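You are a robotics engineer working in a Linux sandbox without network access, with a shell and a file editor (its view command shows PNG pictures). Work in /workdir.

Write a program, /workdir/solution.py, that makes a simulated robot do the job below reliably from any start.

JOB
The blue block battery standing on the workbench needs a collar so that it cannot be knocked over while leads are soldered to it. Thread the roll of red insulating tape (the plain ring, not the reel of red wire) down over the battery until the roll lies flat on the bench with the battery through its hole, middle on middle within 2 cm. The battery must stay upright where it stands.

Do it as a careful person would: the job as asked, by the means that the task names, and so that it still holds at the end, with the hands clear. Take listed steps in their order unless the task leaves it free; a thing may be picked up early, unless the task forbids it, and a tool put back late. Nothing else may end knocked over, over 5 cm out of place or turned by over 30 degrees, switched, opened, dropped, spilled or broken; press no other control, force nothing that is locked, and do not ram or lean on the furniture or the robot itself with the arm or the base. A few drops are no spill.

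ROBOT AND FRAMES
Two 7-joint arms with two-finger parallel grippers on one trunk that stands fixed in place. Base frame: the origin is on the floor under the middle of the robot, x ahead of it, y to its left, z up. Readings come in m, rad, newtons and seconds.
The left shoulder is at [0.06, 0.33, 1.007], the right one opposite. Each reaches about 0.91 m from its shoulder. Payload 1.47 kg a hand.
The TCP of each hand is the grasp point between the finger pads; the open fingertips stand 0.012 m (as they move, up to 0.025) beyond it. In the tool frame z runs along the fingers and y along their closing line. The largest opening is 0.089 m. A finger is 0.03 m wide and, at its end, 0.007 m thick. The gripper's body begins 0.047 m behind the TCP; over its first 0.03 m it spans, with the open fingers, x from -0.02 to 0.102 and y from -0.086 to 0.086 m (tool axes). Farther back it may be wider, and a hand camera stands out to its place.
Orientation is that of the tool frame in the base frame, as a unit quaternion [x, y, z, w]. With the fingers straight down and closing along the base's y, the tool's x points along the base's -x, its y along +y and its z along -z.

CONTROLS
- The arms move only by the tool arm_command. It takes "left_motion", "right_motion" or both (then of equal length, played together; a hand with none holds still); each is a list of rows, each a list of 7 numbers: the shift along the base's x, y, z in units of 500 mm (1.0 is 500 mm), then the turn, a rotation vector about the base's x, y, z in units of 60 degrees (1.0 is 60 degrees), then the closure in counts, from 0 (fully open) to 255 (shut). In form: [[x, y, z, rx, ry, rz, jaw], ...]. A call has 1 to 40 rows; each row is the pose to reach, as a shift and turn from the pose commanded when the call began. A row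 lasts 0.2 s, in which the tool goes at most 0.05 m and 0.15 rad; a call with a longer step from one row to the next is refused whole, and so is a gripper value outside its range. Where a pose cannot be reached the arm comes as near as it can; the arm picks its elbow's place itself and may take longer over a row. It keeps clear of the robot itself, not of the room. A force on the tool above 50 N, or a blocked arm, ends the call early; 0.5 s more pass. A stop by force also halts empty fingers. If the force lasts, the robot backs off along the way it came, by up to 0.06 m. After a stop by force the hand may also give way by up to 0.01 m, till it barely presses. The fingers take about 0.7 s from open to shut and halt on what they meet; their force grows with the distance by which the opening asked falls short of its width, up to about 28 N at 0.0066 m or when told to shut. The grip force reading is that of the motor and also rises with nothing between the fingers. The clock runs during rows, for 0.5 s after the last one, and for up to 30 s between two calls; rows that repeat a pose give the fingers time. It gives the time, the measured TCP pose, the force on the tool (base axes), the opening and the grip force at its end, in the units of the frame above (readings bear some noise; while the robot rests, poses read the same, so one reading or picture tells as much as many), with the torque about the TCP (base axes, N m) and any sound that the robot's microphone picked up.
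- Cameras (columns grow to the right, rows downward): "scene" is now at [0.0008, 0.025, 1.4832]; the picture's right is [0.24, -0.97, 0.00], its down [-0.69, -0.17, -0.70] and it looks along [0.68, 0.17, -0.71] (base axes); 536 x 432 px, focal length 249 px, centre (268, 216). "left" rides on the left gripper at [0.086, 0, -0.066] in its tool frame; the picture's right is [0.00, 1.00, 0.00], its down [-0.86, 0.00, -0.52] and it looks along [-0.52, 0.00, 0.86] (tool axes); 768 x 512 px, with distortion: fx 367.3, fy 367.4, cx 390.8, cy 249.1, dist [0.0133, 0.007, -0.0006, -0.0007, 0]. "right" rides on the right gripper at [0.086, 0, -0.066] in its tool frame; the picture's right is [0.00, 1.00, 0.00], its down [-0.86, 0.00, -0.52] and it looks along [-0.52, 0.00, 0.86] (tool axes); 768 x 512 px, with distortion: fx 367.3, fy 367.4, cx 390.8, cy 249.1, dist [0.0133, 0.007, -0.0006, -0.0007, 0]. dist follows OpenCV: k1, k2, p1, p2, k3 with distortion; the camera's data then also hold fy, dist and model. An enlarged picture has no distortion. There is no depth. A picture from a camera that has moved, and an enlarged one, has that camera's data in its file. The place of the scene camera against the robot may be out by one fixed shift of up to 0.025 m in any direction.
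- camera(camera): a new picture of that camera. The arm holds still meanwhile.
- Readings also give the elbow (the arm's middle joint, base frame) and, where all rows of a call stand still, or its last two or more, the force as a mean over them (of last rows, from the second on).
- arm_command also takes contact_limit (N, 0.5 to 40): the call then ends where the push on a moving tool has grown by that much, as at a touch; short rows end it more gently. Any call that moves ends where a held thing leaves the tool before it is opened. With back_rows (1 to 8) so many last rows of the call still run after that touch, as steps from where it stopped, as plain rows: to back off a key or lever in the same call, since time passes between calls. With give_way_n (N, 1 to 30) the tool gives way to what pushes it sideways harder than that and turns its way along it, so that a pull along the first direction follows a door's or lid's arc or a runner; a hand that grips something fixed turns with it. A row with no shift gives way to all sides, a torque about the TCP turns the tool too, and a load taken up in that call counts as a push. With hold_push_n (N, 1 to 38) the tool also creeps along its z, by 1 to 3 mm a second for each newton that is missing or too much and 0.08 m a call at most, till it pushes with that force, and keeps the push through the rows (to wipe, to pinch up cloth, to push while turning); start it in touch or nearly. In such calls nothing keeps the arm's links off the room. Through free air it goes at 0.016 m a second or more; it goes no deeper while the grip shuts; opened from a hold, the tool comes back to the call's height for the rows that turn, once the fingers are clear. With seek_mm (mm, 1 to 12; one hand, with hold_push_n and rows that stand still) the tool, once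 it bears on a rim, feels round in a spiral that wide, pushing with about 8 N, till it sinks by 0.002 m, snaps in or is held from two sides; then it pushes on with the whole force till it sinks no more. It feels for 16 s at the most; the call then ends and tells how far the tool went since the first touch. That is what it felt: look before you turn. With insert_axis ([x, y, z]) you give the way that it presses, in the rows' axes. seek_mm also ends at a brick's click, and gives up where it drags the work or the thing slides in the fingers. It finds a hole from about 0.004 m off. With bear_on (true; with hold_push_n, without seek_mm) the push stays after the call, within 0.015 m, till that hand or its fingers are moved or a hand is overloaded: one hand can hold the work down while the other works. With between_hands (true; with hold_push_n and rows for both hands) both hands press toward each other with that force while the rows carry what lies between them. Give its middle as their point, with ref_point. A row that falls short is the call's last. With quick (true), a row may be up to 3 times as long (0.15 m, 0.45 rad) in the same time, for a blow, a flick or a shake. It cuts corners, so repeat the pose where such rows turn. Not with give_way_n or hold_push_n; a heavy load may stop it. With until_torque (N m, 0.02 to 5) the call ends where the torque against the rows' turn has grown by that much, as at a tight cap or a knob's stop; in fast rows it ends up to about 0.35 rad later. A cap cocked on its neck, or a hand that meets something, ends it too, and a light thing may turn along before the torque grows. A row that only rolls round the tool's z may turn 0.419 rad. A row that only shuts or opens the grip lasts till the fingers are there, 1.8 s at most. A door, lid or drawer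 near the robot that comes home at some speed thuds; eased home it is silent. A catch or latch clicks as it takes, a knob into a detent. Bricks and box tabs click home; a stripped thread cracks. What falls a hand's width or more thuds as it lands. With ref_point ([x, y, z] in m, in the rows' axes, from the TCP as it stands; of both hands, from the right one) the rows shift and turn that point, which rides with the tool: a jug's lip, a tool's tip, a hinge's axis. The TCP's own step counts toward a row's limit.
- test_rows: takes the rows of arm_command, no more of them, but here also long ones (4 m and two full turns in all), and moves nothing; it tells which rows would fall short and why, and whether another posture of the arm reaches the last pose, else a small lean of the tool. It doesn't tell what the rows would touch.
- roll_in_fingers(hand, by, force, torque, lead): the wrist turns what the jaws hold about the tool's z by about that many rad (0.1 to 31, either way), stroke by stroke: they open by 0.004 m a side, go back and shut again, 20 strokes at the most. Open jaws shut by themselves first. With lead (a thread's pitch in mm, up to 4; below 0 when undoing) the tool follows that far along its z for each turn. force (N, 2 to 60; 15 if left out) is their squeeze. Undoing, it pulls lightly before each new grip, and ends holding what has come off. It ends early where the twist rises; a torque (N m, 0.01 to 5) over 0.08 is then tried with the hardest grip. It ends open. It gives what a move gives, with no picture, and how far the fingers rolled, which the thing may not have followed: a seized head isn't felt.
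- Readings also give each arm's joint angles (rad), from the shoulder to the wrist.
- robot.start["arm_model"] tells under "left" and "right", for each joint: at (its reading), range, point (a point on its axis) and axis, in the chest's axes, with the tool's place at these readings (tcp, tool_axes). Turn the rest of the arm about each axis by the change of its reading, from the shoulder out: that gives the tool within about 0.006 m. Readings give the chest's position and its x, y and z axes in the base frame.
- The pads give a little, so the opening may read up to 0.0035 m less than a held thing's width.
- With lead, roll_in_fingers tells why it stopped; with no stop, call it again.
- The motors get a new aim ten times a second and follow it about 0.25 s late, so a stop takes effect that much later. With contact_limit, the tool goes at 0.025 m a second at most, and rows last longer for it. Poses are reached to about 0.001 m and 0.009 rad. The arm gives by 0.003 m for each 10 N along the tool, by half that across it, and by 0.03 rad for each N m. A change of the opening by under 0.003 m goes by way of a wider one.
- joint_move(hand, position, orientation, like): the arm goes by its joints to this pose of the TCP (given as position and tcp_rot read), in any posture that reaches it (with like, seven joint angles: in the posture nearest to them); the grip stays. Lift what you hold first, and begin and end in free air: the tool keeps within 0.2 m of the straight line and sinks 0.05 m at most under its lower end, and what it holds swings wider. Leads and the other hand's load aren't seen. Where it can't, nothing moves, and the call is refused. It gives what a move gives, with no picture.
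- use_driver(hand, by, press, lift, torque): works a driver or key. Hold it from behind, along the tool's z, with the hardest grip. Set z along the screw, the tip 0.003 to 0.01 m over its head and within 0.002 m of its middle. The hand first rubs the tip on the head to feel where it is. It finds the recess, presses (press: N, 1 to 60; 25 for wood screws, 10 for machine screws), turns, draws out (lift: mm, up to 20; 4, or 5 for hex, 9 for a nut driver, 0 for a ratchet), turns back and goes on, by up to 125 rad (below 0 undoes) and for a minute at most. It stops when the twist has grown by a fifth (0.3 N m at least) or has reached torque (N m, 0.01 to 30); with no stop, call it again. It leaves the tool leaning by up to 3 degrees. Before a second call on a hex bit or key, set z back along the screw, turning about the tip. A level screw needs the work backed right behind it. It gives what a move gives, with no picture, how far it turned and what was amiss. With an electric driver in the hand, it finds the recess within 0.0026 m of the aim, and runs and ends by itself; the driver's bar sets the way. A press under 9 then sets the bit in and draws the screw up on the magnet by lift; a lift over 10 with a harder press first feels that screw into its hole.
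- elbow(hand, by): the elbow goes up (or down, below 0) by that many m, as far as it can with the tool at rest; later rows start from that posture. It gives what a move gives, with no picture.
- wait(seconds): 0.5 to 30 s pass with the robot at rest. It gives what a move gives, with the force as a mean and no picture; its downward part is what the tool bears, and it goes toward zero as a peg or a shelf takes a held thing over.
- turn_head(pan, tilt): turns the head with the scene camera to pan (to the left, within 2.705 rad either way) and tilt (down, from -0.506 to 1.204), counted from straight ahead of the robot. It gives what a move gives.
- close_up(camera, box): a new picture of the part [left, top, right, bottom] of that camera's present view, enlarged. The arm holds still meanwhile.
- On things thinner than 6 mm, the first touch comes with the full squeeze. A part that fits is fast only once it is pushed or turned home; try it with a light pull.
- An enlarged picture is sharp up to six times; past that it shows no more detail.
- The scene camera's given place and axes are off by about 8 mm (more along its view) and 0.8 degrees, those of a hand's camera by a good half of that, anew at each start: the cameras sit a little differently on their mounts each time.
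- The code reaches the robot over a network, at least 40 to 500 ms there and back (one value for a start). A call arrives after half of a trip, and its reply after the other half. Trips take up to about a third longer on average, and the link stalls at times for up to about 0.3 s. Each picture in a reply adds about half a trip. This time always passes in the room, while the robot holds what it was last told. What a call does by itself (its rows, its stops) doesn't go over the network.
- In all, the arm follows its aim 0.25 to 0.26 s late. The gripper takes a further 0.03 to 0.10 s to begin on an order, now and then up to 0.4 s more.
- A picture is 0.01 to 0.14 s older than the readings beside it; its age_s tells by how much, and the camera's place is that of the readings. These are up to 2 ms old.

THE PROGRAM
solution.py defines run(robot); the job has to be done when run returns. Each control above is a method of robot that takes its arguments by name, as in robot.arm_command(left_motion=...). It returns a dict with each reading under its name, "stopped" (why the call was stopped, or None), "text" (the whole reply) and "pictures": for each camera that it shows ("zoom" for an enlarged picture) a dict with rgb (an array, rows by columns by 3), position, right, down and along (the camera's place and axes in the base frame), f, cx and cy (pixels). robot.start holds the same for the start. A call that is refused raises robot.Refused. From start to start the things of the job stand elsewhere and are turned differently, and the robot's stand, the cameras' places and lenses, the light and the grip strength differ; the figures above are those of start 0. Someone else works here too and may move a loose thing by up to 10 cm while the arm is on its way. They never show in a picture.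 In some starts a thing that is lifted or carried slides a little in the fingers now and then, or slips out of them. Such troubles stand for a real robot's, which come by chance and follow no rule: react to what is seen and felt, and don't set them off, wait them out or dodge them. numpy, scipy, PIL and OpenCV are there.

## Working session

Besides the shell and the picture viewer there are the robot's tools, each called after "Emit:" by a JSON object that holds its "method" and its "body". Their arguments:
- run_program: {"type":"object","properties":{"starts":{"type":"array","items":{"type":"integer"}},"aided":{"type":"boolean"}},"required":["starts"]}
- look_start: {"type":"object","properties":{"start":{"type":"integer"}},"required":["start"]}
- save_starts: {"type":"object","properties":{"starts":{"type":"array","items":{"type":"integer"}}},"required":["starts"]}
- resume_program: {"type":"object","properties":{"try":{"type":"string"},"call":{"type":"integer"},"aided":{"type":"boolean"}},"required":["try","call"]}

Start 0 reads:
time_s: 0.0
left_position: [0.3722, 0.1222, 1.1069]
left_tcp_rot: [0.0, 1.0, 0.0, 0.0]
left_contact_force: [-0.3, -0.5, 0.5]
left_torque: [-0.04, -0.01, -0.01]
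left_width: 0.0887
left_gripper_force: 0.1
left_joint angles: [0.846, -0.349, -0.206, 1.981, -0.07, 1.503, -2.485]
left_elbow: [0.0333, 0.3757, 1.3004]
right_position: [0.4266, -0.2472, 1.0573]
right_tcp_rot: [0.0, 1.0, 0.0, 0.0]
right_contact_force: [0.0, -0.1, -0.2]
right_torque: [0.01, -0.01, -0.02]
right_width: 0.0888
right_gripper_force: 0.0
right_joint angles: [1.508, -0.726, -0.92, 2.096, -0.557, 1.545, -2.393]
right_elbow: [0.092, -0.5019, 1.2452]
chest position: [0.0001, -0.0, 1.0069]
chest axes: [[1.0, 0.0004, 0.0], [-0.0004, 1.0, 0.0], [0.0, 0.0, 1.0]]
head pan, tilt: [0.239, 0.792]
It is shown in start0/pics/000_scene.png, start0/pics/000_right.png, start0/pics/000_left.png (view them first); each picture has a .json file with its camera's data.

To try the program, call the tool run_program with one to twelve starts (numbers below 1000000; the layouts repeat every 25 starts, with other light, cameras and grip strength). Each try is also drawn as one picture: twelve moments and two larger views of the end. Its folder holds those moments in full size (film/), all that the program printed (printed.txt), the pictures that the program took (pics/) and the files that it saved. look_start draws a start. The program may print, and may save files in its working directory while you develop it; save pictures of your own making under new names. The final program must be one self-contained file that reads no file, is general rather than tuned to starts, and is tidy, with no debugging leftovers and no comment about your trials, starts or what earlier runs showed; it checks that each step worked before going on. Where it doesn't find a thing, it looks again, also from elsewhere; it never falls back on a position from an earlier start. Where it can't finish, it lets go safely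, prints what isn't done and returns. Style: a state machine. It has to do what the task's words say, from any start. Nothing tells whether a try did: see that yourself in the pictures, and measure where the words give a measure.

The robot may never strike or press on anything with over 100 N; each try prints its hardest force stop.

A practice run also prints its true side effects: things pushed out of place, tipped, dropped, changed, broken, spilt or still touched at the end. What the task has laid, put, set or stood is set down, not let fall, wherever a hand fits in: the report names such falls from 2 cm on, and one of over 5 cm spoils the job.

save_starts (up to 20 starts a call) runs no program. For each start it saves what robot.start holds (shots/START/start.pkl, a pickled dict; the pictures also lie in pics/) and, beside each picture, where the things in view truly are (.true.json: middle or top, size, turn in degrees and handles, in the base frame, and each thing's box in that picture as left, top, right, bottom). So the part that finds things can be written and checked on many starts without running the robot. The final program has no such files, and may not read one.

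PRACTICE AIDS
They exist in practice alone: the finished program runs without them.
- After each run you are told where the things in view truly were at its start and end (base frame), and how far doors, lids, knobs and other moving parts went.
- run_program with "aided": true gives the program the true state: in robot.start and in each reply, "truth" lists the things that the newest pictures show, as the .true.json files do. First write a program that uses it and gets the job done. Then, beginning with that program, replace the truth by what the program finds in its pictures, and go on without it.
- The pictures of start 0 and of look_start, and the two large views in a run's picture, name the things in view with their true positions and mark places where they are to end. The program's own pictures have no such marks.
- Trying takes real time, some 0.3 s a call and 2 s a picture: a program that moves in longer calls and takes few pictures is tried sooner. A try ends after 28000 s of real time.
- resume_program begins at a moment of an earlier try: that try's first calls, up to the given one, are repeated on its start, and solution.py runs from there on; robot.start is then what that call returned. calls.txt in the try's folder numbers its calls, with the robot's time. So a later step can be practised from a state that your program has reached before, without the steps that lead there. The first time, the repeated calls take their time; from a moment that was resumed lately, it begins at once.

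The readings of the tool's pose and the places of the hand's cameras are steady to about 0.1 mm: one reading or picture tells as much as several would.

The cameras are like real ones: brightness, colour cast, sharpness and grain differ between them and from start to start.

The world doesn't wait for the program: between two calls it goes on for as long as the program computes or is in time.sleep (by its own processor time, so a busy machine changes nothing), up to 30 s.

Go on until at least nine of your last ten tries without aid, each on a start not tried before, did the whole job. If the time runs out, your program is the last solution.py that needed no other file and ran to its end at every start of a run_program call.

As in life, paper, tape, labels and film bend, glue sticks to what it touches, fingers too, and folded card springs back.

```bash
cd /workdir; ls -laR . | head -50; cat start0/pics/*.json
```

```text
.:
total 16
drwxr-xr-x  4 agent agent 4096 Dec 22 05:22 .
drwxr-xr-x 22 root  root  4096 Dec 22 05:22 ..
drwxr-xr-x  2 agent agent 4096 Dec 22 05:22 pics
drwxr-xr-x  3 agent agent 4096 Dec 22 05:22 start0

./pics:
total 8
drwxr-xr-x 2 agent agent 4096 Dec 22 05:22 .
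drwxr-xr-x 4 agent agent 4096 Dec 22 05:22 ..

./start0:
total 12
drwxr-xr-x 3 agent agent 4096 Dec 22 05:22 .
drwxr-xr-x 4 agent agent 4096 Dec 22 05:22 ..
drwxr-xr-x 2 agent agent 4096 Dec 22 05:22 pics

./start0/pics:
total 1284
drwxr-xr-x 2 agent agent   4096 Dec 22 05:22 .
drwxr-xr-x 3 agent agent   4096 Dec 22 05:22 ..
-rw-r--r-- 1 agent agent    271 Jan  1  1970 000_left.json
-rw-r--r-- 1 agent agent 458930 Jan  1  1970 000_left.png
-rw-r--r-- 1 agent agent    274 Jan  1  1970 000_right.json
-rw-r--r-- 1 agent agent 469112 Jan  1  1970 000_right.png
-rw-r--r-- 1 agent agent    197 Jan  1  1970 000_scene.json
-rw-r--r-- 1 agent agent 357209 Jan  1  1970 000_scene.png
{"position": [0.2851, 0.1219, 1.1726], "right": [0.0004, 1.0, 0.0], "down": [0.8558, -0.0003, 0.5172], "along": [0.5172, -0.0002, -0.8558], "f": 367.3, "cx": 390.8, "cy": 249.1, "fy": 367.4, "dist": [0.0133, 0.007, -0.0006, -0.0007, 0], "model": "radial", "age_s": 0.029}{"position": [0.3407, -0.2471, 1.1232], "right": [0.0009, 1.0, 0.0003], "down": [0.8556, -0.001, 0.5175], "along": [0.5175, -0.0002, -0.8556], "f": 367.3, "cx": 390.8, "cy": 249.1, "fy": 367.4, "dist": [0.0133, 0.007, -0.0006, -0.0007, 0], "model": "radial", "age_s": 0.027}{"position": [0.0008, 0.025, 1.4832], "right": [0.2369, -0.9715, 0.0], "down": [-0.6921, -0.1688, -0.7018], "along": [0.6818, 0.1662, -0.7124], "f": 249.1, "cx": 268.0, "cy": 216.0, "age_s": 0.045}
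```

View /workdir/start0/pics/000_scene.png

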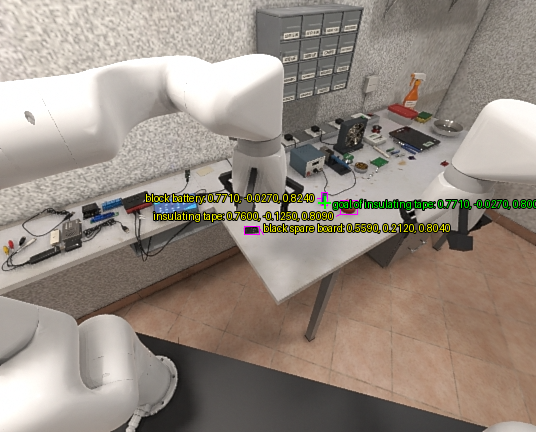

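View /workdir/start0/pics/000_right.png

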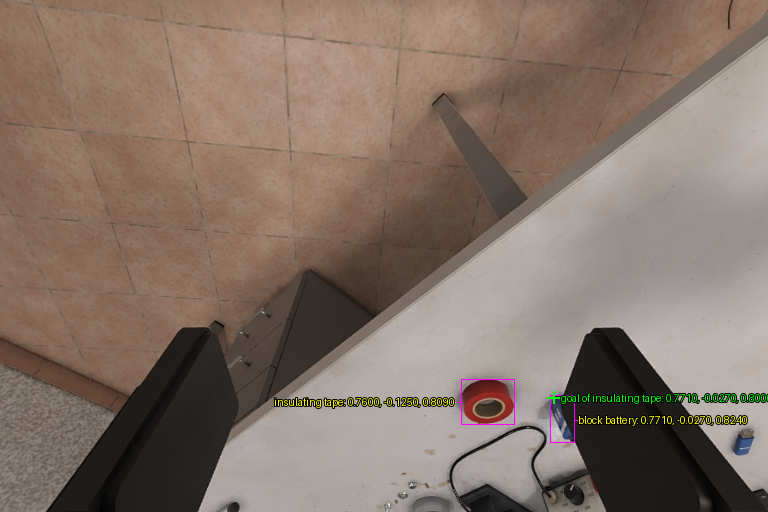

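View /workdir/start0/pics/000_left.png

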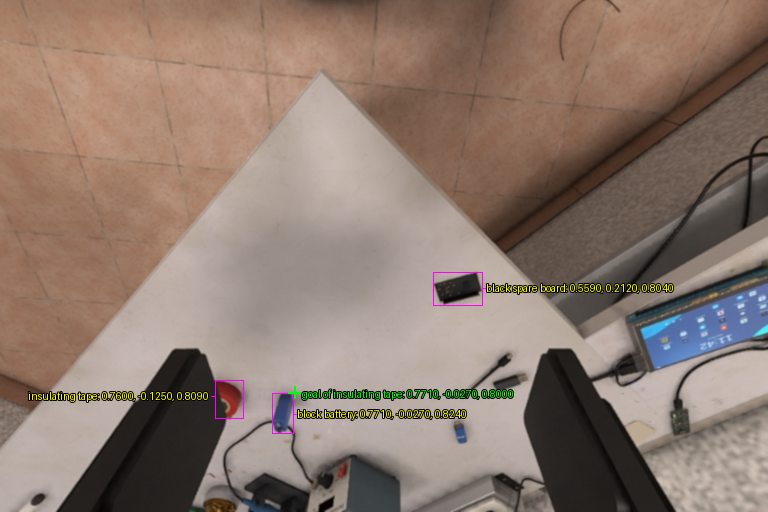

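Emit:
{"method": "save_starts", "body": {"starts": [0,1,2,3,4,5,6,7,8,9,10,11,12]}}

```text
shots/0: start.pkl, pics/000_scene.true.json, pics/000_right.true.json, pics/000_left.true.json
shots/1: start.pkl, pics/000_scene.true.json, pics/000_right.true.json, pics/000_left.true.json
shots/2: start.pkl, pics/000_scene.true.json, pics/000_right.true.json, pics/000_left.true.json
shots/3: start.pkl, pics/000_scene.true.json, pics/000_right.true.json, pics/000_left.true.json
shots/4: start.pkl, pics/000_scene.true.json, pics/000_right.true.json, pics/000_left.true.json
shots/5: start.pkl, pics/000_scene.true.json, pics/000_right.true.json, pics/000_left.true.json
shots/6: start.pkl, pics/000_scene.true.json, pics/000_right.true.json, pics/000_left.true.json
shots/7: start.pkl, pics/000_scene.true.json, pics/000_right.true.json, pics/000_left.true.json
shots/8: start.pkl, pics/000_scene.true.json, pics/000_right.true.json, pics/000_left.true.json
shots/9: start.pkl, pics/000_scene.true.json, pics/000_right.true.json, pics/000_left.true.json
shots/10: start.pkl, pics/000_scene.true.json, pics/000_right.true.json, pics/000_left.true.json
shots/11: start.pkl, pics/000_scene.true.json, pics/000_right.true.json, pics/000_left.true.json
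shots/12: start.pkl, pics/000_scene.true.json, pics/000_right.true.json, pics/000_left.true.json
```

```bash
cd /workdir; ls -R shots | head -40; nproc; python3 -c "import cv2,scipy,numpy;print(cv2.__version__,scipy.__version__,numpy.__version__)"; python3 --version
```

```text
shots:
0
1
10
11
12
2
3
4
5
6
7
8
9

shots/0:
pics
start.pkl

shots/0/pics:
000_left.json
000_left.png
000_left.true.json
000_right.json
000_right.png
000_right.true.json
000_scene.json
000_scene.png
000_scene.true.json

shots/1:
pics
start.pkl

shots/1/pics:
000_left.json
000_left.png
000_left.true.json
000_right.json
000_right.png
2
4.12.0 1.16.1 2.3.5
Python 3.13.15
```

```bash
cd /workdir; cat shots/0/pics/*.true.json; echo; python3 -c "
import pickle,json
s=pickle.load(open('shots/0/start.pkl','rb'))
for k,v in s.items():
    if k!='pictures': print(k,v)
print({k:(v if k!='rgb' else v.shape) for k,v in s['pictures']['left'].items()})
"
```

```text
{"time_s": 0.0, "things": [{"name": "insulating tape", "centre": [0.76, -0.125, 0.809], "size": [0.062, 0.062, 0.019], "yaw": 166.0, "tilt": 0, "foot_top_z": [0.8, 0.819], "box": [215, 380, 243, 418]}, {"name": "white workbench top", "top": [1.16, -0.155, 0.8], "size": [1.4, 0.37], "yaw": -45.0}, {"name": "block battery", "centre": [0.771, -0.027, 0.824], "size": [0.026, 0.018, 0.048], "yaw": 0.0, "tilt": 0, "foot_top_z": [0.8, 0.848], "box": [272, 393, 293, 433]}, {"name": "black spare board", "centre": [0.559, 0.212, 0.804], "size": [0.054, 0.03, 0.009], "yaw": -71.0, "tilt": 0, "foot_top_z": [0.8, 0.809], "box": [433, 272, 482, 305]}]}{"time_s": 0.0, "things": [{"name": "insulating tape", "centre": [0.76, -0.125, 0.809], "size": [0.062, 0.062, 0.019], "yaw": 166.0, "tilt": 0, "foot_top_z": [0.8, 0.819], "box": [461, 379, 514, 424]}, {"name":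 "white workbench top", "top": [1.16, -0.155, 0.8], "size": [1.4, 0.37], "yaw": -45.0}, {"name": "block battery", "centre": [0.771, -0.027, 0.824], "size": [0.026, 0.018, 0.048], "yaw": 0.0, "tilt": 0, "foot_top_z": [0.8, 0.848], "box": [550, 395, 574, 442]}, {"name": "black spare board", "centre": [0.559, 0.212, 0.804], "size": [0.054, 0.03, 0.009], "yaw": -71.0, "tilt": 0, "foot_top_z": [0.8, 0.809]}]}{"time_s": 0.0, "things": [{"name": "insulating tape", "centre": [0.76, -0.125, 0.809], "size": [0.062, 0.062, 0.019], "yaw": 166.0, "tilt": 0, "foot_top_z": [0.8, 0.819], "box": [340, 200, 357, 214]}, {"name": "white workbench top", "top": [1.16, -0.155, 0.8], "size": [1.4, 0.37], "yaw": -45.0}, {"name": "block battery", "centre": [0.771, -0.027, 0.824], "size": [0.026, 0.018, 0.048], "yaw": 0.0, "tilt": 0, "foot_top_z": [0.8, 0.848], "box": [321, 192, 327, 205]}, {"name": "black spare board", "centre": [0.559, 0.212, 0.804], "size": [0.054, 0.03, 0.009], "yaw": -71.0, "tilt": 0, "foot_top_z": [0.8, 0.809], "box": [244, 226, 259, 234]}]}
stopped None
text time_s: 0.0
left_position: [0.3722, 0.1222, 1.1069]
left_tcp_rot: [0.0, 1.0, 0.0, 0.0]
left_contact_force: [-0.3, -0.5, 0.5]
left_torque: [-0.04, -0.01, -0.01]
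left_width: 0.0887
left_gripper_force: 0.1
left_joint angles: [0.846, -0.349, -0.206, 1.981, -0.07, 1.503, -2.485]
left_elbow: [0.0333, 0.3757, 1.3004]
right_position: [0.4266, -0.2472, 1.0573]
right_tcp_rot: [0.0, 1.0, 0.0, 0.0]
right_contact_force: [0.0, -0.1, -0.2]
right_torque: [0.01, -0.01, -0.02]
right_width: 0.0888
right_gripper_force: 0.0
right_joint angles: [1.508, -0.726, -0.92, 2.096, -0.557, 1.545, -2.393]
right_elbow: [0.092, -0.5019, 1.2452]
chest position: [0.0001, -0.0, 1.0069]
chest axes: [[1.0, 0.0004, 0.0], [-0.0004, 1.0, 0.0], [0.0, 0.0, 1.0]]
head pan, tilt: [0.239, 0.792]
time_s 0.0
left_position [0.3722, 0.1222, 1.1069]
left_tcp_rot [0.0, 1.0, 0.0, 0.0]
left_contact_force [-0.3, -0.5, 0.5]
left_torque [-0.04, -0.01, -0.01]
left_width 0.0887
left_gripper_force 0.1
left_joint angles [0.846, -0.349, -0.206, 1.981, -0.07, 1.503, -2.485]
left_elbow [0.0333, 0.3757, 1.3004]
right_position [0.4266, -0.2472, 1.0573]
right_tcp_rot [0.0, 1.0, 0.0, 0.0]
right_contact_force [0.0, -0.1, -0.2]
right_torque [0.01, -0.01, -0.02]
right_width 0.0888
right_gripper_force 0.0
right_joint angles [1.508, -0.726, -0.92, 2.096, -0.557, 1.545, -2.393]
right_elbow [0.092, -0.5019, 1.2452]
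chest position [0.0001, -0.0, 1.0069]
chest axes [[1.0, 0.0004, 0.0], [-0.0004, 1.0, 0.0], [0.0, 0.0, 1.0]]
head pan, tilt [0.239, 0.792]
arm_model {'left': {'at': [0.84561, -0.34837, -0.20612, 1.98043, -0.06999, 1.5029, -2.48483], 'range': [[-3.05433, 3.05433], [-2.02458, 2.05949], [-3.05433, 3.05433], [-0.05236, 3.15905], [-3.05433, 3.05433], [-1.65806, 3.10669], [-3.05433, 3.05433]], 'point': [[0.06, 0.33, 0.0], [0.06, 0.33, 0.0], [-0.0063, 0.4049, 0.2754], [0.0337, 0.3758, 0.2929], [0.3119, 0.1684, 0.3468], [0.3119, 0.1684, 0.3468], [0.3721, 0.122, 0.2498]], 'axis': [[0.0, 0.0, -1.0], [0.7484, 0.6632, 0.0], [0.2264, -0.2555, -0.9399], [0.605, 0.7932, -0.0699], [-0.7904, 0.6088, 0.0678], [0.6102, 0.7922, 0.0], [0.0, 0.0, 1.0]], 'slides': [False, False, False, False, False, False, False], 'tcp': [0.3721, 0.122, 0.1], 'tool_axes': [[-1.0, -0.0004, 0.0], [-0.0004, 1.0, 0.0], [0.0, 0.0, -1.0]]}, 'right': {'at': [1.50762, -0.72676, -0.91909, 2.09579, -0.55693, 1.54444, -2.39285], 'range': [[-3.05433, 3.05433], [-2.02458, 2.05949], [-3.05433, 3.05433], [-0.05236, 3.15905], [-3.05433, 3.05433], [-1.65806, 3.10669], [-3.05433, 3.05433]], 'point': [[0.06, -0.33, 0.0], [0.06, -0.33, 0.0], [0.0477, -0.5243, 0.219], [0.0909, -0.5032, 0.2401], [0.3708, -0.299, 0.2971], [0.3708, -0.299, 0.2971], [0.4266, -0.2473, 0.2001]], 'axis': [[0.0, 0.0, 1.0], [-0.998, 0.0632, 0.0], [-0.042, -0.6632, 0.7473], [-0.5678, 0.6313, 0.5283], [0.7324, 0.6804, -0.0257], [-0.6806, 0.7327, -0.0002], [0.0005, 0.0003, -1.0]], 'slides': [False, False, False, False, False, False, False], 'tcp': [0.4266, -0.2472, 0.0503], 'tool_axes': [[-1.0, 0.0002, -0.0005], [0.0002, 1.0, 0.0003], [0.0005, 0.0003, -1.0]]}}
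{'position': array([0.2851, 0.1219, 1.1726]), 'right': array([4.e-04, 1.e+00, 0.e+00]), 'down': array([ 8.558e-01, -3.000e-04,  5.172e-01]), 'along': array([ 5.172e-01, -2.000e-04, -8.558e-01]), 'f': 367.3, 'cx': 390.8, 'cy': 249.1, 'fy': 367.4, 'dist': array([ 0.0133,  0.007 , -0.0006, -0.0007,  0.    ]), 'model': 'radial', 'age_s': 0.029, 'rgb': (512, 768, 3)}
```

```bash
cd /workdir; python3 -c "
import pickle,json
for i in range(13):
    s=pickle.load(open(f'shots/{i}/start.pkl','rb'))
    th={}
    for c in ['scene','left','right']:
        for t in json.load(open(f'shots/{i}/pics/000_{c}.true.json'))['things']:
            th.setdefault(t['name'],t).setdefault('cams',[]).append(c[0] if 'box' in t else '-')
    print(i,s['left_position'],s['right_position'],s['left_tcp_rot'],s['right_tcp_rot'],s['head pan, tilt'],s['chest position'])
    for n,t in th.items(): print('    ',n,t.get('centre',t.get('top')),t['size'],t['yaw'],t['cams'])
"
python3 -c "
import cv2,numpy as np
ims=[cv2.imread(f'/workdir/shots/{i}/pics/000_scene.png') for i in range(1,13)]
print([i.shape for i in ims])
cv2.imwrite('/tmp/m.png',np.vstack([np.hstack(ims[r*3:r*3+3]) for r in range(4)]))
"
```

```text
0 [0.3722, 0.1222, 1.1069] [0.4266, -0.2472, 1.0573] [0.0, 1.0, 0.0, 0.0] [0.0, 1.0, 0.0, 0.0] [0.239, 0.792] [0.0001, -0.0, 1.0069]
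     insulating tape [0.76, -0.125, 0.809] [0.062, 0.062, 0.019] 166.0 ['s', 'l', 'r']
     white workbench top [1.16, -0.155, 0.8] [1.4, 0.37] -45.0 ['-', '-', '-']
     block battery [0.771, -0.027, 0.824] [0.026, 0.018, 0.048] 0.0 ['s', 'l', 'r']
     black spare board [0.559, 0.212, 0.804] [0.054, 0.03, 0.009] -71.0 ['s', 'l', '-']
1 [0.4164, 0.2015, 1.0787] [0.375, -0.112, 1.1029] [0.0, 1.0, 0.0, 0.0] [0.0, 1.0, 0.0, 0.0] [0.106, 0.949] [-0.0001, 0.0001, 1.0071]
     insulating tape [0.66, -0.035, 0.809] [0.062, 0.062, 0.019] -35.0 ['s', 'l', 'r']
     white workbench top [1.16, -0.156, 0.8] [1.4, 0.37] -45.0 ['-', '-', '-']
     block battery [0.733, 0.127, 0.824] [0.026, 0.018, 0.048] 0.0 ['s', 'l', '-']
     black spare board [0.559, 0.212, 0.804] [0.054, 0.03, 0.009] -71.0 ['s', 'l', 'r']
     stub aerial [0.717, 0.269, 0.804] [0.01, 0.01, 0.108] 59.0 ['-', 'l', 'r']
     usb extender [0.728, 0.306, 0.804] [0.016, 0.008, 0.048] 28.0 ['s', 'l', 'r']
2 [0.4534, 0.3729, 1.1069] [0.4447, -0.1287, 1.038] [-0.001, 1.0, 0.0, 0.0] [0.0, 1.0, 0.0, 0.0] [0.564, 1.004] [-0.0001, 0.0, 1.0072]
     insulating tape [0.602, 0.111, 0.809] [0.062, 0.062, 0.019] -91.0 ['s', 'l', 'r']
     white workbench top [1.089, -0.155, 0.8] [1.4, 0.37] -45.0 ['-', '-', '-']
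     block battery [0.72, 0.149, 0.824] [0.026, 0.018, 0.048] 0.0 ['s', '-', 'r']
     touch display [0.537, 0.526, 0.808] [0.124, 0.176, 0.016] 32.0 ['s', 'l', '-']
     black spare board [0.488, 0.212, 0.804] [0.054, 0.03, 0.009] -71.0 ['s', 'l', 'r']
     touch lead micro plug [0.603, 0.464, 0.807] [0.011, 0.007, 0.029] 32.0 ['-', 'l', '-']
     large video plug [0.625, 0.465, 0.806] [0.02, 0.01, 0.054] 32.0 ['s', 'l', '-']
     stub aerial [0.647, 0.269, 0.804] [0.01, 0.01, 0.108] 59.0 ['-', 'l', 'r']
[(432, 536, 3), (432, 536, 3), (432, 536, 3), (432, 536, 3), (432, 536, 3), (432, 536, 3), (432, 536, 3), (432, 536, 3), (432, 536, 3), (432, 536, 3), (432, 536, 3), (432, 536, 3)]Traceback (most recent call last):
  File "<string>", line 10, in <module>
    for n,t in th.items(): print('    ',n,t.get('centre',t.get('top')),t['size'],t['yaw'],t['cams'])
                                                                       ~^^^^^^^^
KeyError: 'size'
```

View /tmp/m.png

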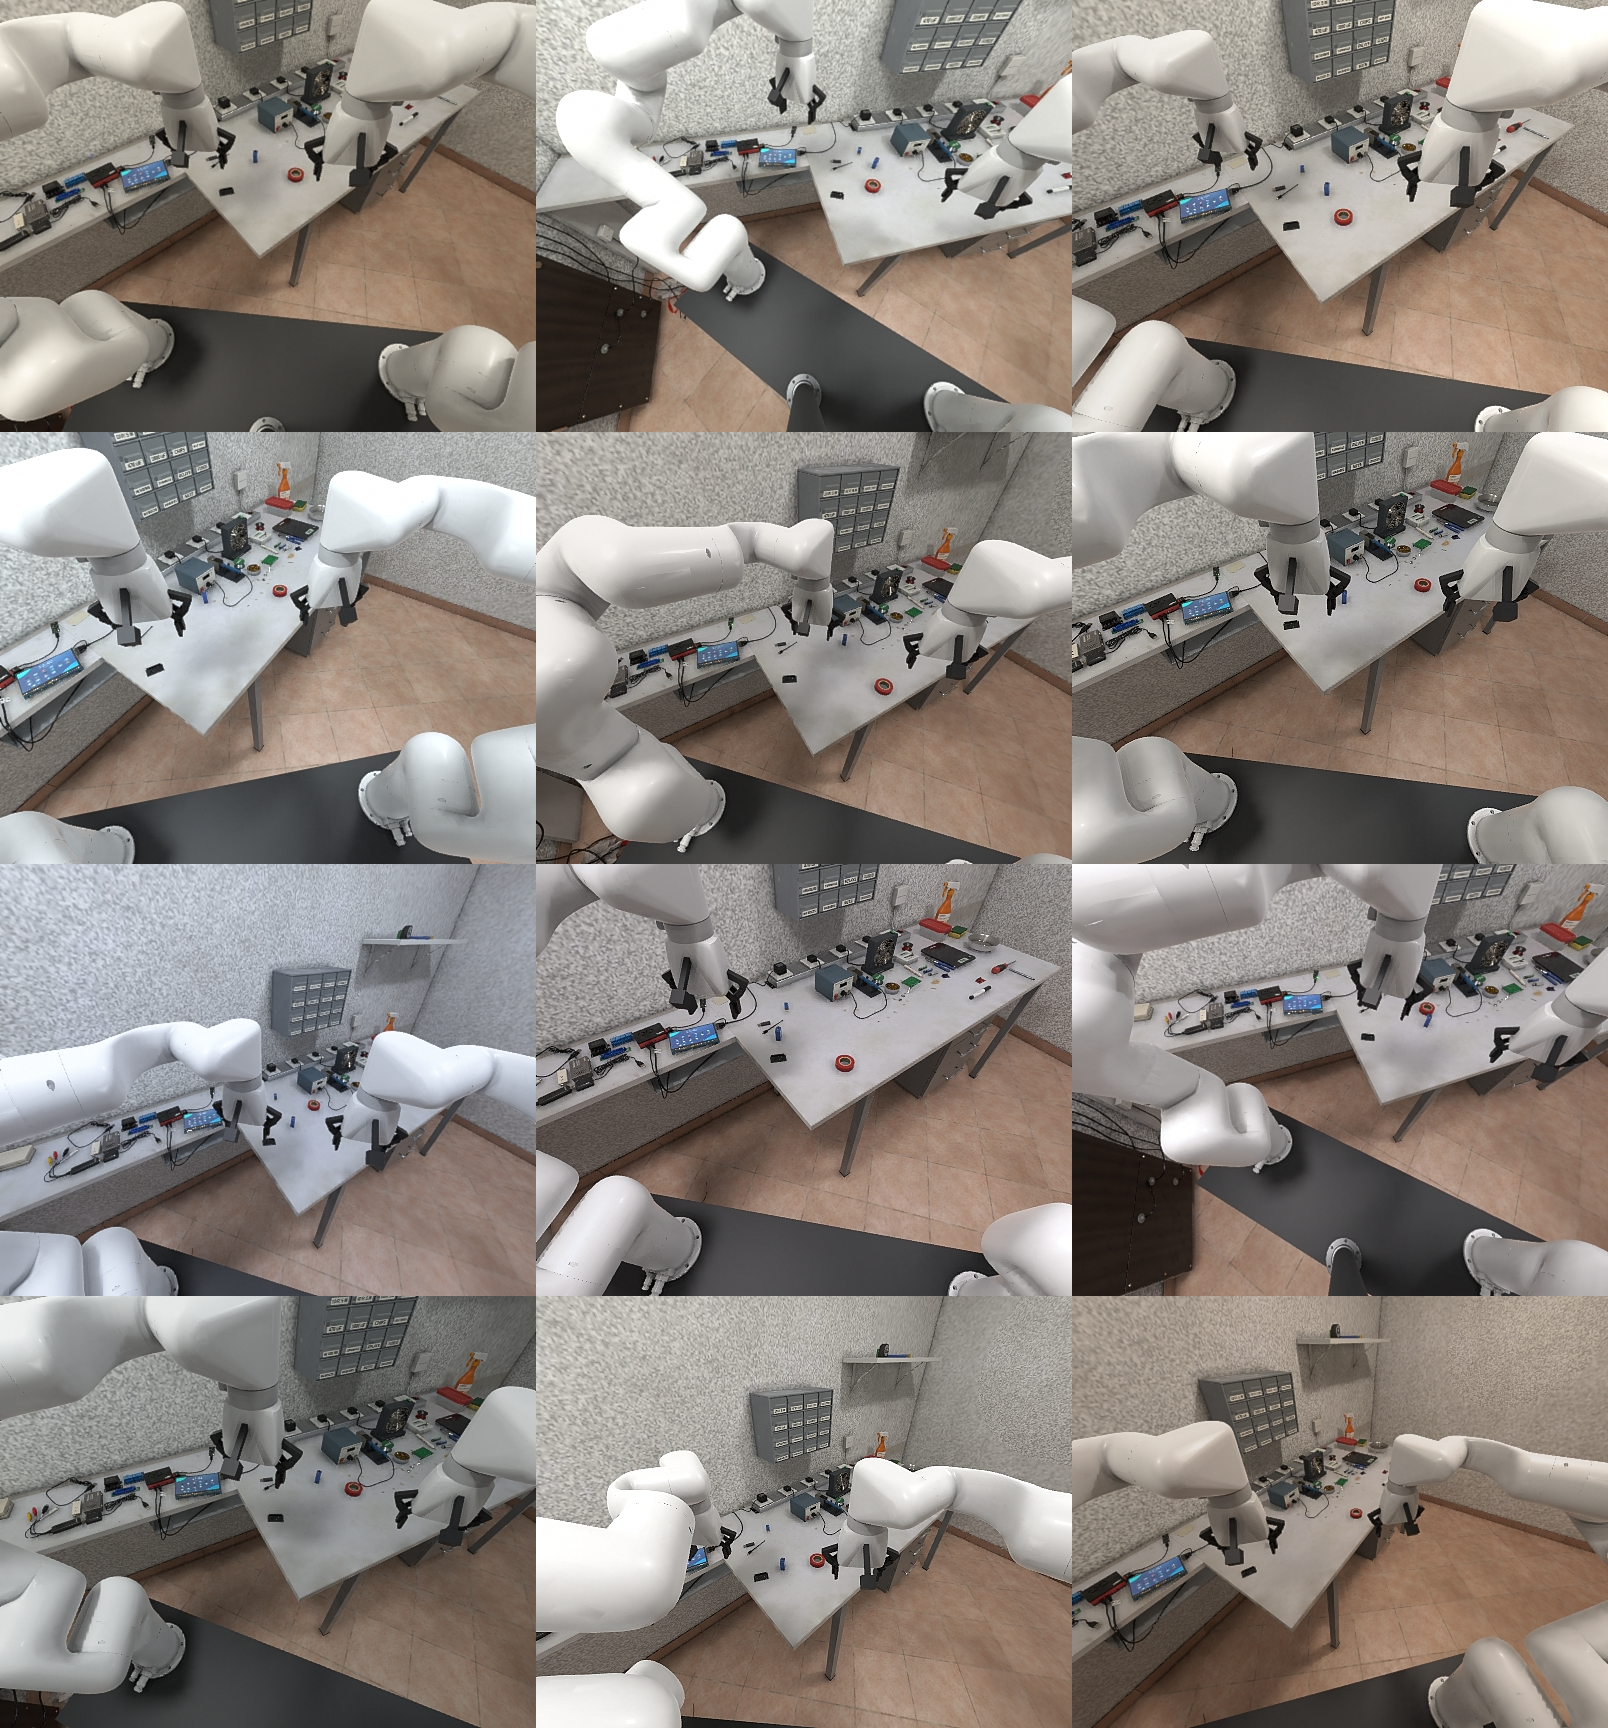

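```bash
cd /workdir; python3 -c "
import pickle,json
for i in range(13):
    s=pickle.load(open(f'shots/{i}/start.pkl','rb'))
    th={}
    for c in ['scene','left','right']:
        for t in json.load(open(f'shots/{i}/pics/000_{c}.true.json'))['things']:
            th.setdefault(t['name'],t).setdefault('cams',[]).append(c[0] if 'box' in t else '-')
    print(i,s['left_position'],s['right_position'],s['head pan, tilt'],s['chest position'])
    for n,t in th.items(): print('    ',n,t.get('centre',t.get('top')),t.get('size'),t.get('yaw'),t['cams'], t if 'size' not in t else '')
"
python3 -c "
import cv2,numpy as np
ims=[cv2.resize(cv2.imread(f'/workdir/shots/{i}/pics/000_{c}.png'),None,fx=0.66,fy=0.66,interpolation=cv2.INTER_AREA) for i in range(1,9) for c in ['left','right']]
cv2.imwrite('/tmp/m.png',np.vstack([np.hstack(ims[r*4:r*4+4]) for r in range(4)]))
"
```

```text
0 [0.3722, 0.1222, 1.1069] [0.4266, -0.2472, 1.0573] [0.239, 0.792] [0.0001, -0.0, 1.0069]
     insulating tape [0.76, -0.125, 0.809] [0.062, 0.062, 0.019] 166.0 ['s', 'l', 'r'] 
     white workbench top [1.16, -0.155, 0.8] [1.4, 0.37] -45.0 ['-', '-', '-'] 
     block battery [0.771, -0.027, 0.824] [0.026, 0.018, 0.048] 0.0 ['s', 'l', 'r'] 
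     black spare board [0.559, 0.212, 0.804] [0.054, 0.03, 0.009] -71.0 ['s', 'l', '-'] 
1 [0.4164, 0.2015, 1.0787] [0.375, -0.112, 1.1029] [0.106, 0.949] [-0.0001, 0.0001, 1.0071]
     insulating tape [0.66, -0.035, 0.809] [0.062, 0.062, 0.019] -35.0 ['s', 'l', 'r'] 
     white workbench top [1.16, -0.156, 0.8] [1.4, 0.37] -45.0 ['-', '-', '-'] 
     block battery [0.733, 0.127, 0.824] [0.026, 0.018, 0.048] 0.0 ['s', 'l', '-'] 
     black spare board [0.559, 0.212, 0.804] [0.054, 0.03, 0.009] -71.0 ['s', 'l', 'r'] 
     stub aerial [0.717, 0.269, 0.804] [0.01, 0.01, 0.108] 59.0 ['-', 'l', 'r'] 
     usb extender [0.728, 0.306, 0.804] [0.016, 0.008, 0.048] 28.0 ['s', 'l', 'r'] 
2 [0.4534, 0.3729, 1.1069] [0.4447, -0.1287, 1.038] [0.564, 1.004] [-0.0001, 0.0, 1.0072]
     insulating tape [0.602, 0.111, 0.809] [0.062, 0.062, 0.019] -91.0 ['s', 'l', 'r'] 
     white workbench top [1.089, -0.155, 0.8] [1.4, 0.37] -45.0 ['-', '-', '-'] 
     block battery [0.72, 0.149, 0.824] [0.026, 0.018, 0.048] 0.0 ['s', '-', 'r'] 
     touch display [0.537, 0.526, 0.808] [0.124, 0.176, 0.016] 32.0 ['s', 'l', '-'] 
     black spare board [0.488, 0.212, 0.804] [0.054, 0.03, 0.009] -71.0 ['s', 'l', 'r'] 
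     touch lead micro plug [0.603, 0.464, 0.807] [0.011, 0.007, 0.029] 32.0 ['-', 'l', '-'] 
     large video plug [0.625, 0.465, 0.806] [0.02, 0.01, 0.054] 32.0 ['s', 'l', '-'] 
     stub aerial [0.647, 0.269, 0.804] [0.01, 0.01, 0.108] 59.0 ['-', 'l', 'r'] 
     touch lead [0.609, 0.519, 0.805] None None ['-', 'l', '-'] {'name': 'touch lead', 'centre': [0.609, 0.519, 0.805], 'corners': [[0.56, 0.623, 0.81], [0.56, 0.623, 0.81], [0.615, 0.447, 0.808], [0.66, 0.47, 0.807]], 'top_z': 0.813, 'cams': ['-', 'l', '-']}
     usb extender [0.657, 0.306, 0.804] [0.016, 0.008, 0.048] 28.0 ['s', 'l', 'r'] 
     cable label [0.451, 0.63, 0.807] [0.015, 0.021, 0.007] 26.0 ['-', 'l', '-'] 
     usb card reader [0.546, 0.636, 0.819] [0.017, 0.008, 0.034] 47.0 ['-', 'l', '-'] 
     drive lead [0.624, 0.581, 0.803] None None ['-', 'l', '-'] {'name': 'drive lead', 'centre': [0.624, 0.581, 0.803], 'corners': [[0.691, 0.562, 0.803], [0.575, 0.634, 0.81], [0.575, 0.634, 0.81], [0.684, 0.56, 0.803]], 'top_z': 0.81, 'cams': ['-', 'l', '-']}
     touch lead usb plug [0.547, 0.635, 0.81] [0.016, 0.008, 0.036] 47.0 ['-', 'l', '-'] 
     small video plug [0.474, 0.658, 0.811] [0.013, 0.008, 0.038] -43.0 ['-', 'l', '-'] 
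     drive lead usb plug [0.56, 0.647, 0.81] [0.016, 0.008, 0.04] 47.0 ['-', 'l', '-'] 
3 [0.5116, 0.3563, 1.0563] [0.3726, -0.1206, 1.1334] [0.131, 0.841] [0.0001, -0.0001, 1.0069]
     insulating tape [0.58, 0.082, 0.809] [0.062, 0.062, 0.019] -161.0 ['s', 'l', 'r'] 
     white workbench top [1.124, -0.12, 0.8] [1.4, 0.37] -45.0 ['-', '-', '-'] 
     block battery [0.695, 0.158, 0.824] [0.026, 0.018, 0.048] 0.0 ['s', 'l', '-'] 
     black spare board [0.523, 0.248, 0.804] [0.054, 0.03, 0.009] -71.0 ['s', 'l', 'r'] 
     stub aerial [0.682, 0.304, 0.804] [0.01, 0.01, 0.108] 59.0 ['s', 'l', 'r'] 
     usb extender [0.692, 0.342, 0.804] [0.016, 0.008, 0.048] 28.0 ['s', 'l', 'r'] 
     touch lead micro plug [0.639, 0.499, 0.807] [0.011, 0.007, 0.029] 32.0 ['-', 'l', '-'] 
     large video plug [0.66, 0.501, 0.806] [0.02, 0.01, 0.054] 32.0 ['s', 'l', '-'] 
     touch display [0.572, 0.562, 0.808] [0.124, 0.176, 0.016] 32.0 ['s', 'l', '-'] 
     touch lead [0.644, 0.555, 0.805] None None ['s', 'l', '-'] {'name': 'touch lead', 'centre': [0.644, 0.555, 0.805], 'corners': [[0.596, 0.658, 0.81], [0.596, 0.658, 0.81], [0.651, 0.482, 0.808], [0.695, 0.506, 0.807]], 'top_z': 0.813, 'box': [113, 183, 168, 197], 'cams': ['s', 'l', '-']}
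     video lead [0.68, 0.525, 0.747] None None ['s', 'l', 'r'] {'name': 'video lead', 'centre': [0.68, 0.525, 0.747], 'corners': [[0.955, 0.512, 0.767], [0.496, 0.679, 0.811], [0.375, 0.605, 0.747], [0.839, 0.417, 0.803]], 'top_z': 0.811, 'box': [91, 147, 201, 263], 'cams': ['s', 'l', 'r']}
     drive lead [0.659, 0.617, 0.803] None None ['s', 'l', '-'] {'name': 'drive lead', 'centre': [0.659, 0.617, 0.803], 'corners': [[0.726, 0.598, 0.803], [0.61, 0.669, 0.81], [0.61, 0.669, 0.81], [0.719, 0.595, 0.803]], 'top_z': 0.81, 'box': [112, 177, 147, 194], 'cams': ['s', 'l', '-']}
     usb card reader [0.581, 0.671, 0.819] [0.017, 0.008, 0.034] 47.0 ['s', 'l', '-'] 
     cable label [0.487, 0.665, 0.807] [0.015, 0.021, 0.007] 26.0 ['s', 'l', '-'] 
     blue memory stick [0.815, 0.28, 0.804] [0.016, 0.007, 0.053] 105.0 ['s', 'l', '-'] 
     touch lead usb plug [0.582, 0.671, 0.81] [0.016, 0.008, 0.036] 47.0 ['-', 'l', '-'] 
4 [0.3686, 0.1317, 1.1175] [0.4006, -0.2316, 1.0686] [-0.187, 0.855] [0.0, 0.0, 1.007]
     insulating tape [0.839, -0.229, 0.809] [0.062, 0.062, 0.019] -137.0 ['s', '-', 'r'] 
     white workbench top [1.124, -0.12, 0.8] [1.4, 0.37] -45.0 ['-', '-', '-'] 
     block battery [0.837, 0.077, 0.824] [0.026, 0.018, 0.048] 0.0 ['s', 'l', '-'] 
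     black spare board [0.523, 0.248, 0.804] [0.054, 0.03, 0.009] -71.0 ['s', 'l', '-'] 
5 [0.4766, 0.1296, 1.0609] [0.4261, -0.1805, 1.0624] [0.248, 0.761] [-0.0001, 0.0002, 1.0072]
     insulating tape [0.537, -0.126, 0.809] [0.062, 0.062, 0.019] -68.0 ['s', 'l', 'r'] 
     white workbench top [1.089, -0.155, 0.8] [1.4, 0.37] -45.0 ['-', '-', '-'] 
     block battery [0.737, 0.041, 0.824] [0.026, 0.018, 0.048] 0.0 ['s', 'l', '-'] 
     black spare board [0.488, 0.212, 0.804] [0.054, 0.03, 0.009] -71.0 ['s', 'l', 'r'] 
     stub aerial [0.647, 0.269, 0.804] [0.01, 0.01, 0.108] 59.0 ['s', 'l', 'r'] 
     usb extender [0.657, 0.306, 0.804] [0.016, 0.008, 0.048] 28.0 ['s', 'l', 'r'] 
     blue memory stick [0.78, 0.245, 0.804] [0.016, 0.007, 0.053] 105.0 ['-', 'l', 'r'] 
     touch lead micro plug [0.603, 0.464, 0.807] [0.011, 0.007, 0.029] 32.0 ['-', 'l', '-'] 
     soldering station switch [0.846, 0.051, 0.827] None None ['-', 'l', '-'] {'name': 'soldering station switch', 'centre': [0.846, 0.051, 0.827], 'moves': 'turns', 'axis': [-0.71, 0.71, 0.0], 'pivot': [0.849, 0.054, 0.828], 'now': -10.0, 'shut_open': [-10.0, 10.0], 'cams': ['-', 'l', '-']}
     large video plug [0.625, 0.465, 0.806] [0.02, 0.01, 0.054] 32.0 ['s', 'l', '-'] 
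6 [0.3726, 0.1202, 1.1109] [0.411, -0.2126, 1.095] [0.134, 0.899] [0.0, -0.0001, 1.0069]
     insulating tape [0.851, -0.212, 0.809] [0.062, 0.062, 0.019] 77.0 ['s', '-', 'r'] 
     white workbench top [1.195, -0.12, 0.8] [1.4, 0.37] -45.0 ['-', '-', '-'] 
     block battery [0.735, 0.08, 0.824] [0.026, 0.018, 0.048] 0.0 ['s', 'l', '-'] 
     black spare board [0.594, 0.248, 0.804] [0.054, 0.03, 0.009] -71.0 ['s', 'l', 'r'] 
7 [0.3596, 0.1554, 1.0898] [0.3737, -0.1167, 1.0849] [0.216, 0.599] [0.0, 0.0002, 1.0072]
     insulating tape [0.824, -0.026, 0.809] [0.062, 0.062, 0.019] -154.0 ['s', 'l', 'r'] 
     white workbench top [1.16, -0.226, 0.8] [1.4, 0.37] -45.0 ['-', '-', '-'] 
     block battery [0.675, 0.06, 0.824] [0.026, 0.018, 0.048] 0.0 ['s', 'l', 'r'] 
     black spare board [0.559, 0.142, 0.804] [0.054, 0.03, 0.009] -71.0 ['s', 'l', 'r'] 
8 [0.4508, 0.287, 1.1176] [0.3932, -0.5523, 1.0833] [0.154, 0.88] [0.0, 0.0001, 1.0071]
     insulating tape [0.636, -0.01, 0.809] [0.062, 0.062, 0.019] -125.0 ['s', 'l', '-'] 
     white workbench top [1.23, -0.155, 0.8] [1.4, 0.37] -45.0 ['-', '-', '-'] 
     block battery [0.73, 0.233, 0.824] [0.026, 0.018, 0.048] 0.0 ['s', 'l', '-'] 
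     black spare board [0.629, 0.212, 0.804] [0.054, 0.03, 0.009] -71.0 ['s', 'l', '-'] 
9 [0.367, 0.1366, 1.1304] [0.4246, -0.1843, 1.0413] [0.463, 1.019] [0.0001, -0.0001, 1.0071]
     insulating tape [0.811, 0.048, 0.809] [0.062, 0.062, 0.019] -38.0 ['s', 'l', 'r'] 
     white workbench top [1.16, -0.155, 0.8] [1.4, 0.37] -45.0 ['-', '-', '-'] 
     block battery [0.727, 0.026, 0.824] [0.026, 0.018, 0.048] 0.0 ['s', 'l', '-'] 
     black spare board [0.559, 0.212, 0.804] [0.054, 0.03, 0.009] -71.0 ['s', 'l', 'r'] 
10 [0.3522, 0.1713, 1.1337] [0.4242, -0.1846, 1.0341] [0.332, 0.845] [-0.0001, -0.0001, 1.0071]
     insulating tape [0.749, -0.051, 0.809] [0.062, 0.062, 0.019] -95.0 ['s', 'l', 'r'] 
     white workbench top [1.124, -0.19, 0.8] [1.4, 0.37] -45.0 ['-', '-', '-'] 
     block battery [0.755, 0.085, 0.824] [0.026, 0.018, 0.048] 0.0 ['s', 'l', '-'] 
     black spare board [0.523, 0.177, 0.804] [0.054, 0.03, 0.009] -71.0 ['s', 'l', 'r'] 
11 [0.4444, 0.3033, 1.0438] [0.3807, -0.091, 1.0598] [0.045, 0.611] [0.0001, 0.0, 1.0069]
     insulating tape [0.65, 0.0, 0.809] [0.062, 0.062, 0.019] -78.0 ['s', 'l', 'r'] 
     white workbench top [1.16, -0.155, 0.8] [1.4, 0.37] -45.0 ['-', '-', '-'] 
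     block battery [0.61, 0.135, 0.824] [0.026, 0.018, 0.048] 0.0 ['s', 'l', 'r'] 
     black spare board [0.559, 0.212, 0.804] [0.054, 0.03, 0.009] -71.0 ['s', 'l', 'r'] 
     stub aerial [0.717, 0.269, 0.804] [0.01, 0.01, 0.108] 59.0 ['-', 'l', 'r'] 
     touch display [0.608, 0.526, 0.808] [0.124, 0.176, 0.016] 32.0 ['s', 'l', '-'] 
     touch lead micro plug [0.674, 0.464, 0.807] [0.011, 0.007, 0.029] 32.0 ['-', 'l', '-'] 
     usb extender [0.728, 0.306, 0.804] [0.016, 0.008, 0.048] 28.0 ['s', 'l', 'r'] 
     large video plug [0.695, 0.466, 0.806] [0.02, 0.01, 0.054] 32.0 ['s', 'l', '-'] 
     touch lead [0.68, 0.519, 0.805] None None ['-', 'l', '-'] {'name': 'touch lead', 'centre': [0.68, 0.519, 0.805], 'corners': [[0.631, 0.623, 0.81], [0.631, 0.623, 0.81], [0.686, 0.447, 0.808], [0.731, 0.47, 0.807]], 'top_z': 0.813, 'cams': ['-', 'l', '-']}
     cable label [0.522, 0.63, 0.807] [0.015, 0.021, 0.007] 26.0 ['-', 'l', '-'] 
     small video plug [0.544, 0.658, 0.811] [0.013, 0.008, 0.038] -43.0 ['-', 'l', '-'] 
     usb card reader [0.617, 0.636, 0.819] [0.017, 0.008, 0.034] 47.0 ['-', 'l', '-'] 
     touch lead usb plug [0.618, 0.635, 0.81] [0.016, 0.008, 0.036] 47.0 ['-', 'l', '-'] 
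     computer power plug [0.533, 0.668, 0.811] [0.012, 0.007, 0.038] -43.0 ['-', 'l', '-'] 
     video lead [0.716, 0.49, 0.747] None None ['s', 'l', 'r'] {'name': 'video lead', 'centre': [0.716, 0.49, 0.747], 'corners': [[0.99, 0.476, 0.767], [0.532, 0.644, 0.811], [0.41, 0.57, 0.747], [0.875, 0.382, 0.803]], 'top_z': 0.811, 'box': [140, 216, 207, 308], 'cams': ['s', 'l', 'r']}
12 [0.3761, 0.1093, 1.1019] [0.4409, -0.2803, 1.0293] [-0.213, 0.67] [-0.0001, -0.0001, 1.0069]
     insulating tape [0.801, -0.273, 0.809] [0.062, 0.062, 0.019] -147.0 ['s', 'l', 'r'] 
     white workbench top [1.16, -0.155, 0.8] [1.4, 0.37] -45.0 ['-', '-', '-'] 
     block battery [0.689, 0.13, 0.824] [0.026, 0.018, 0.048] 0.0 ['-', 'l', 'r'] 
     black spare board [0.559, 0.212, 0.804] [0.054, 0.03, 0.009] -71.0 ['s', 'l', '-'] 
```

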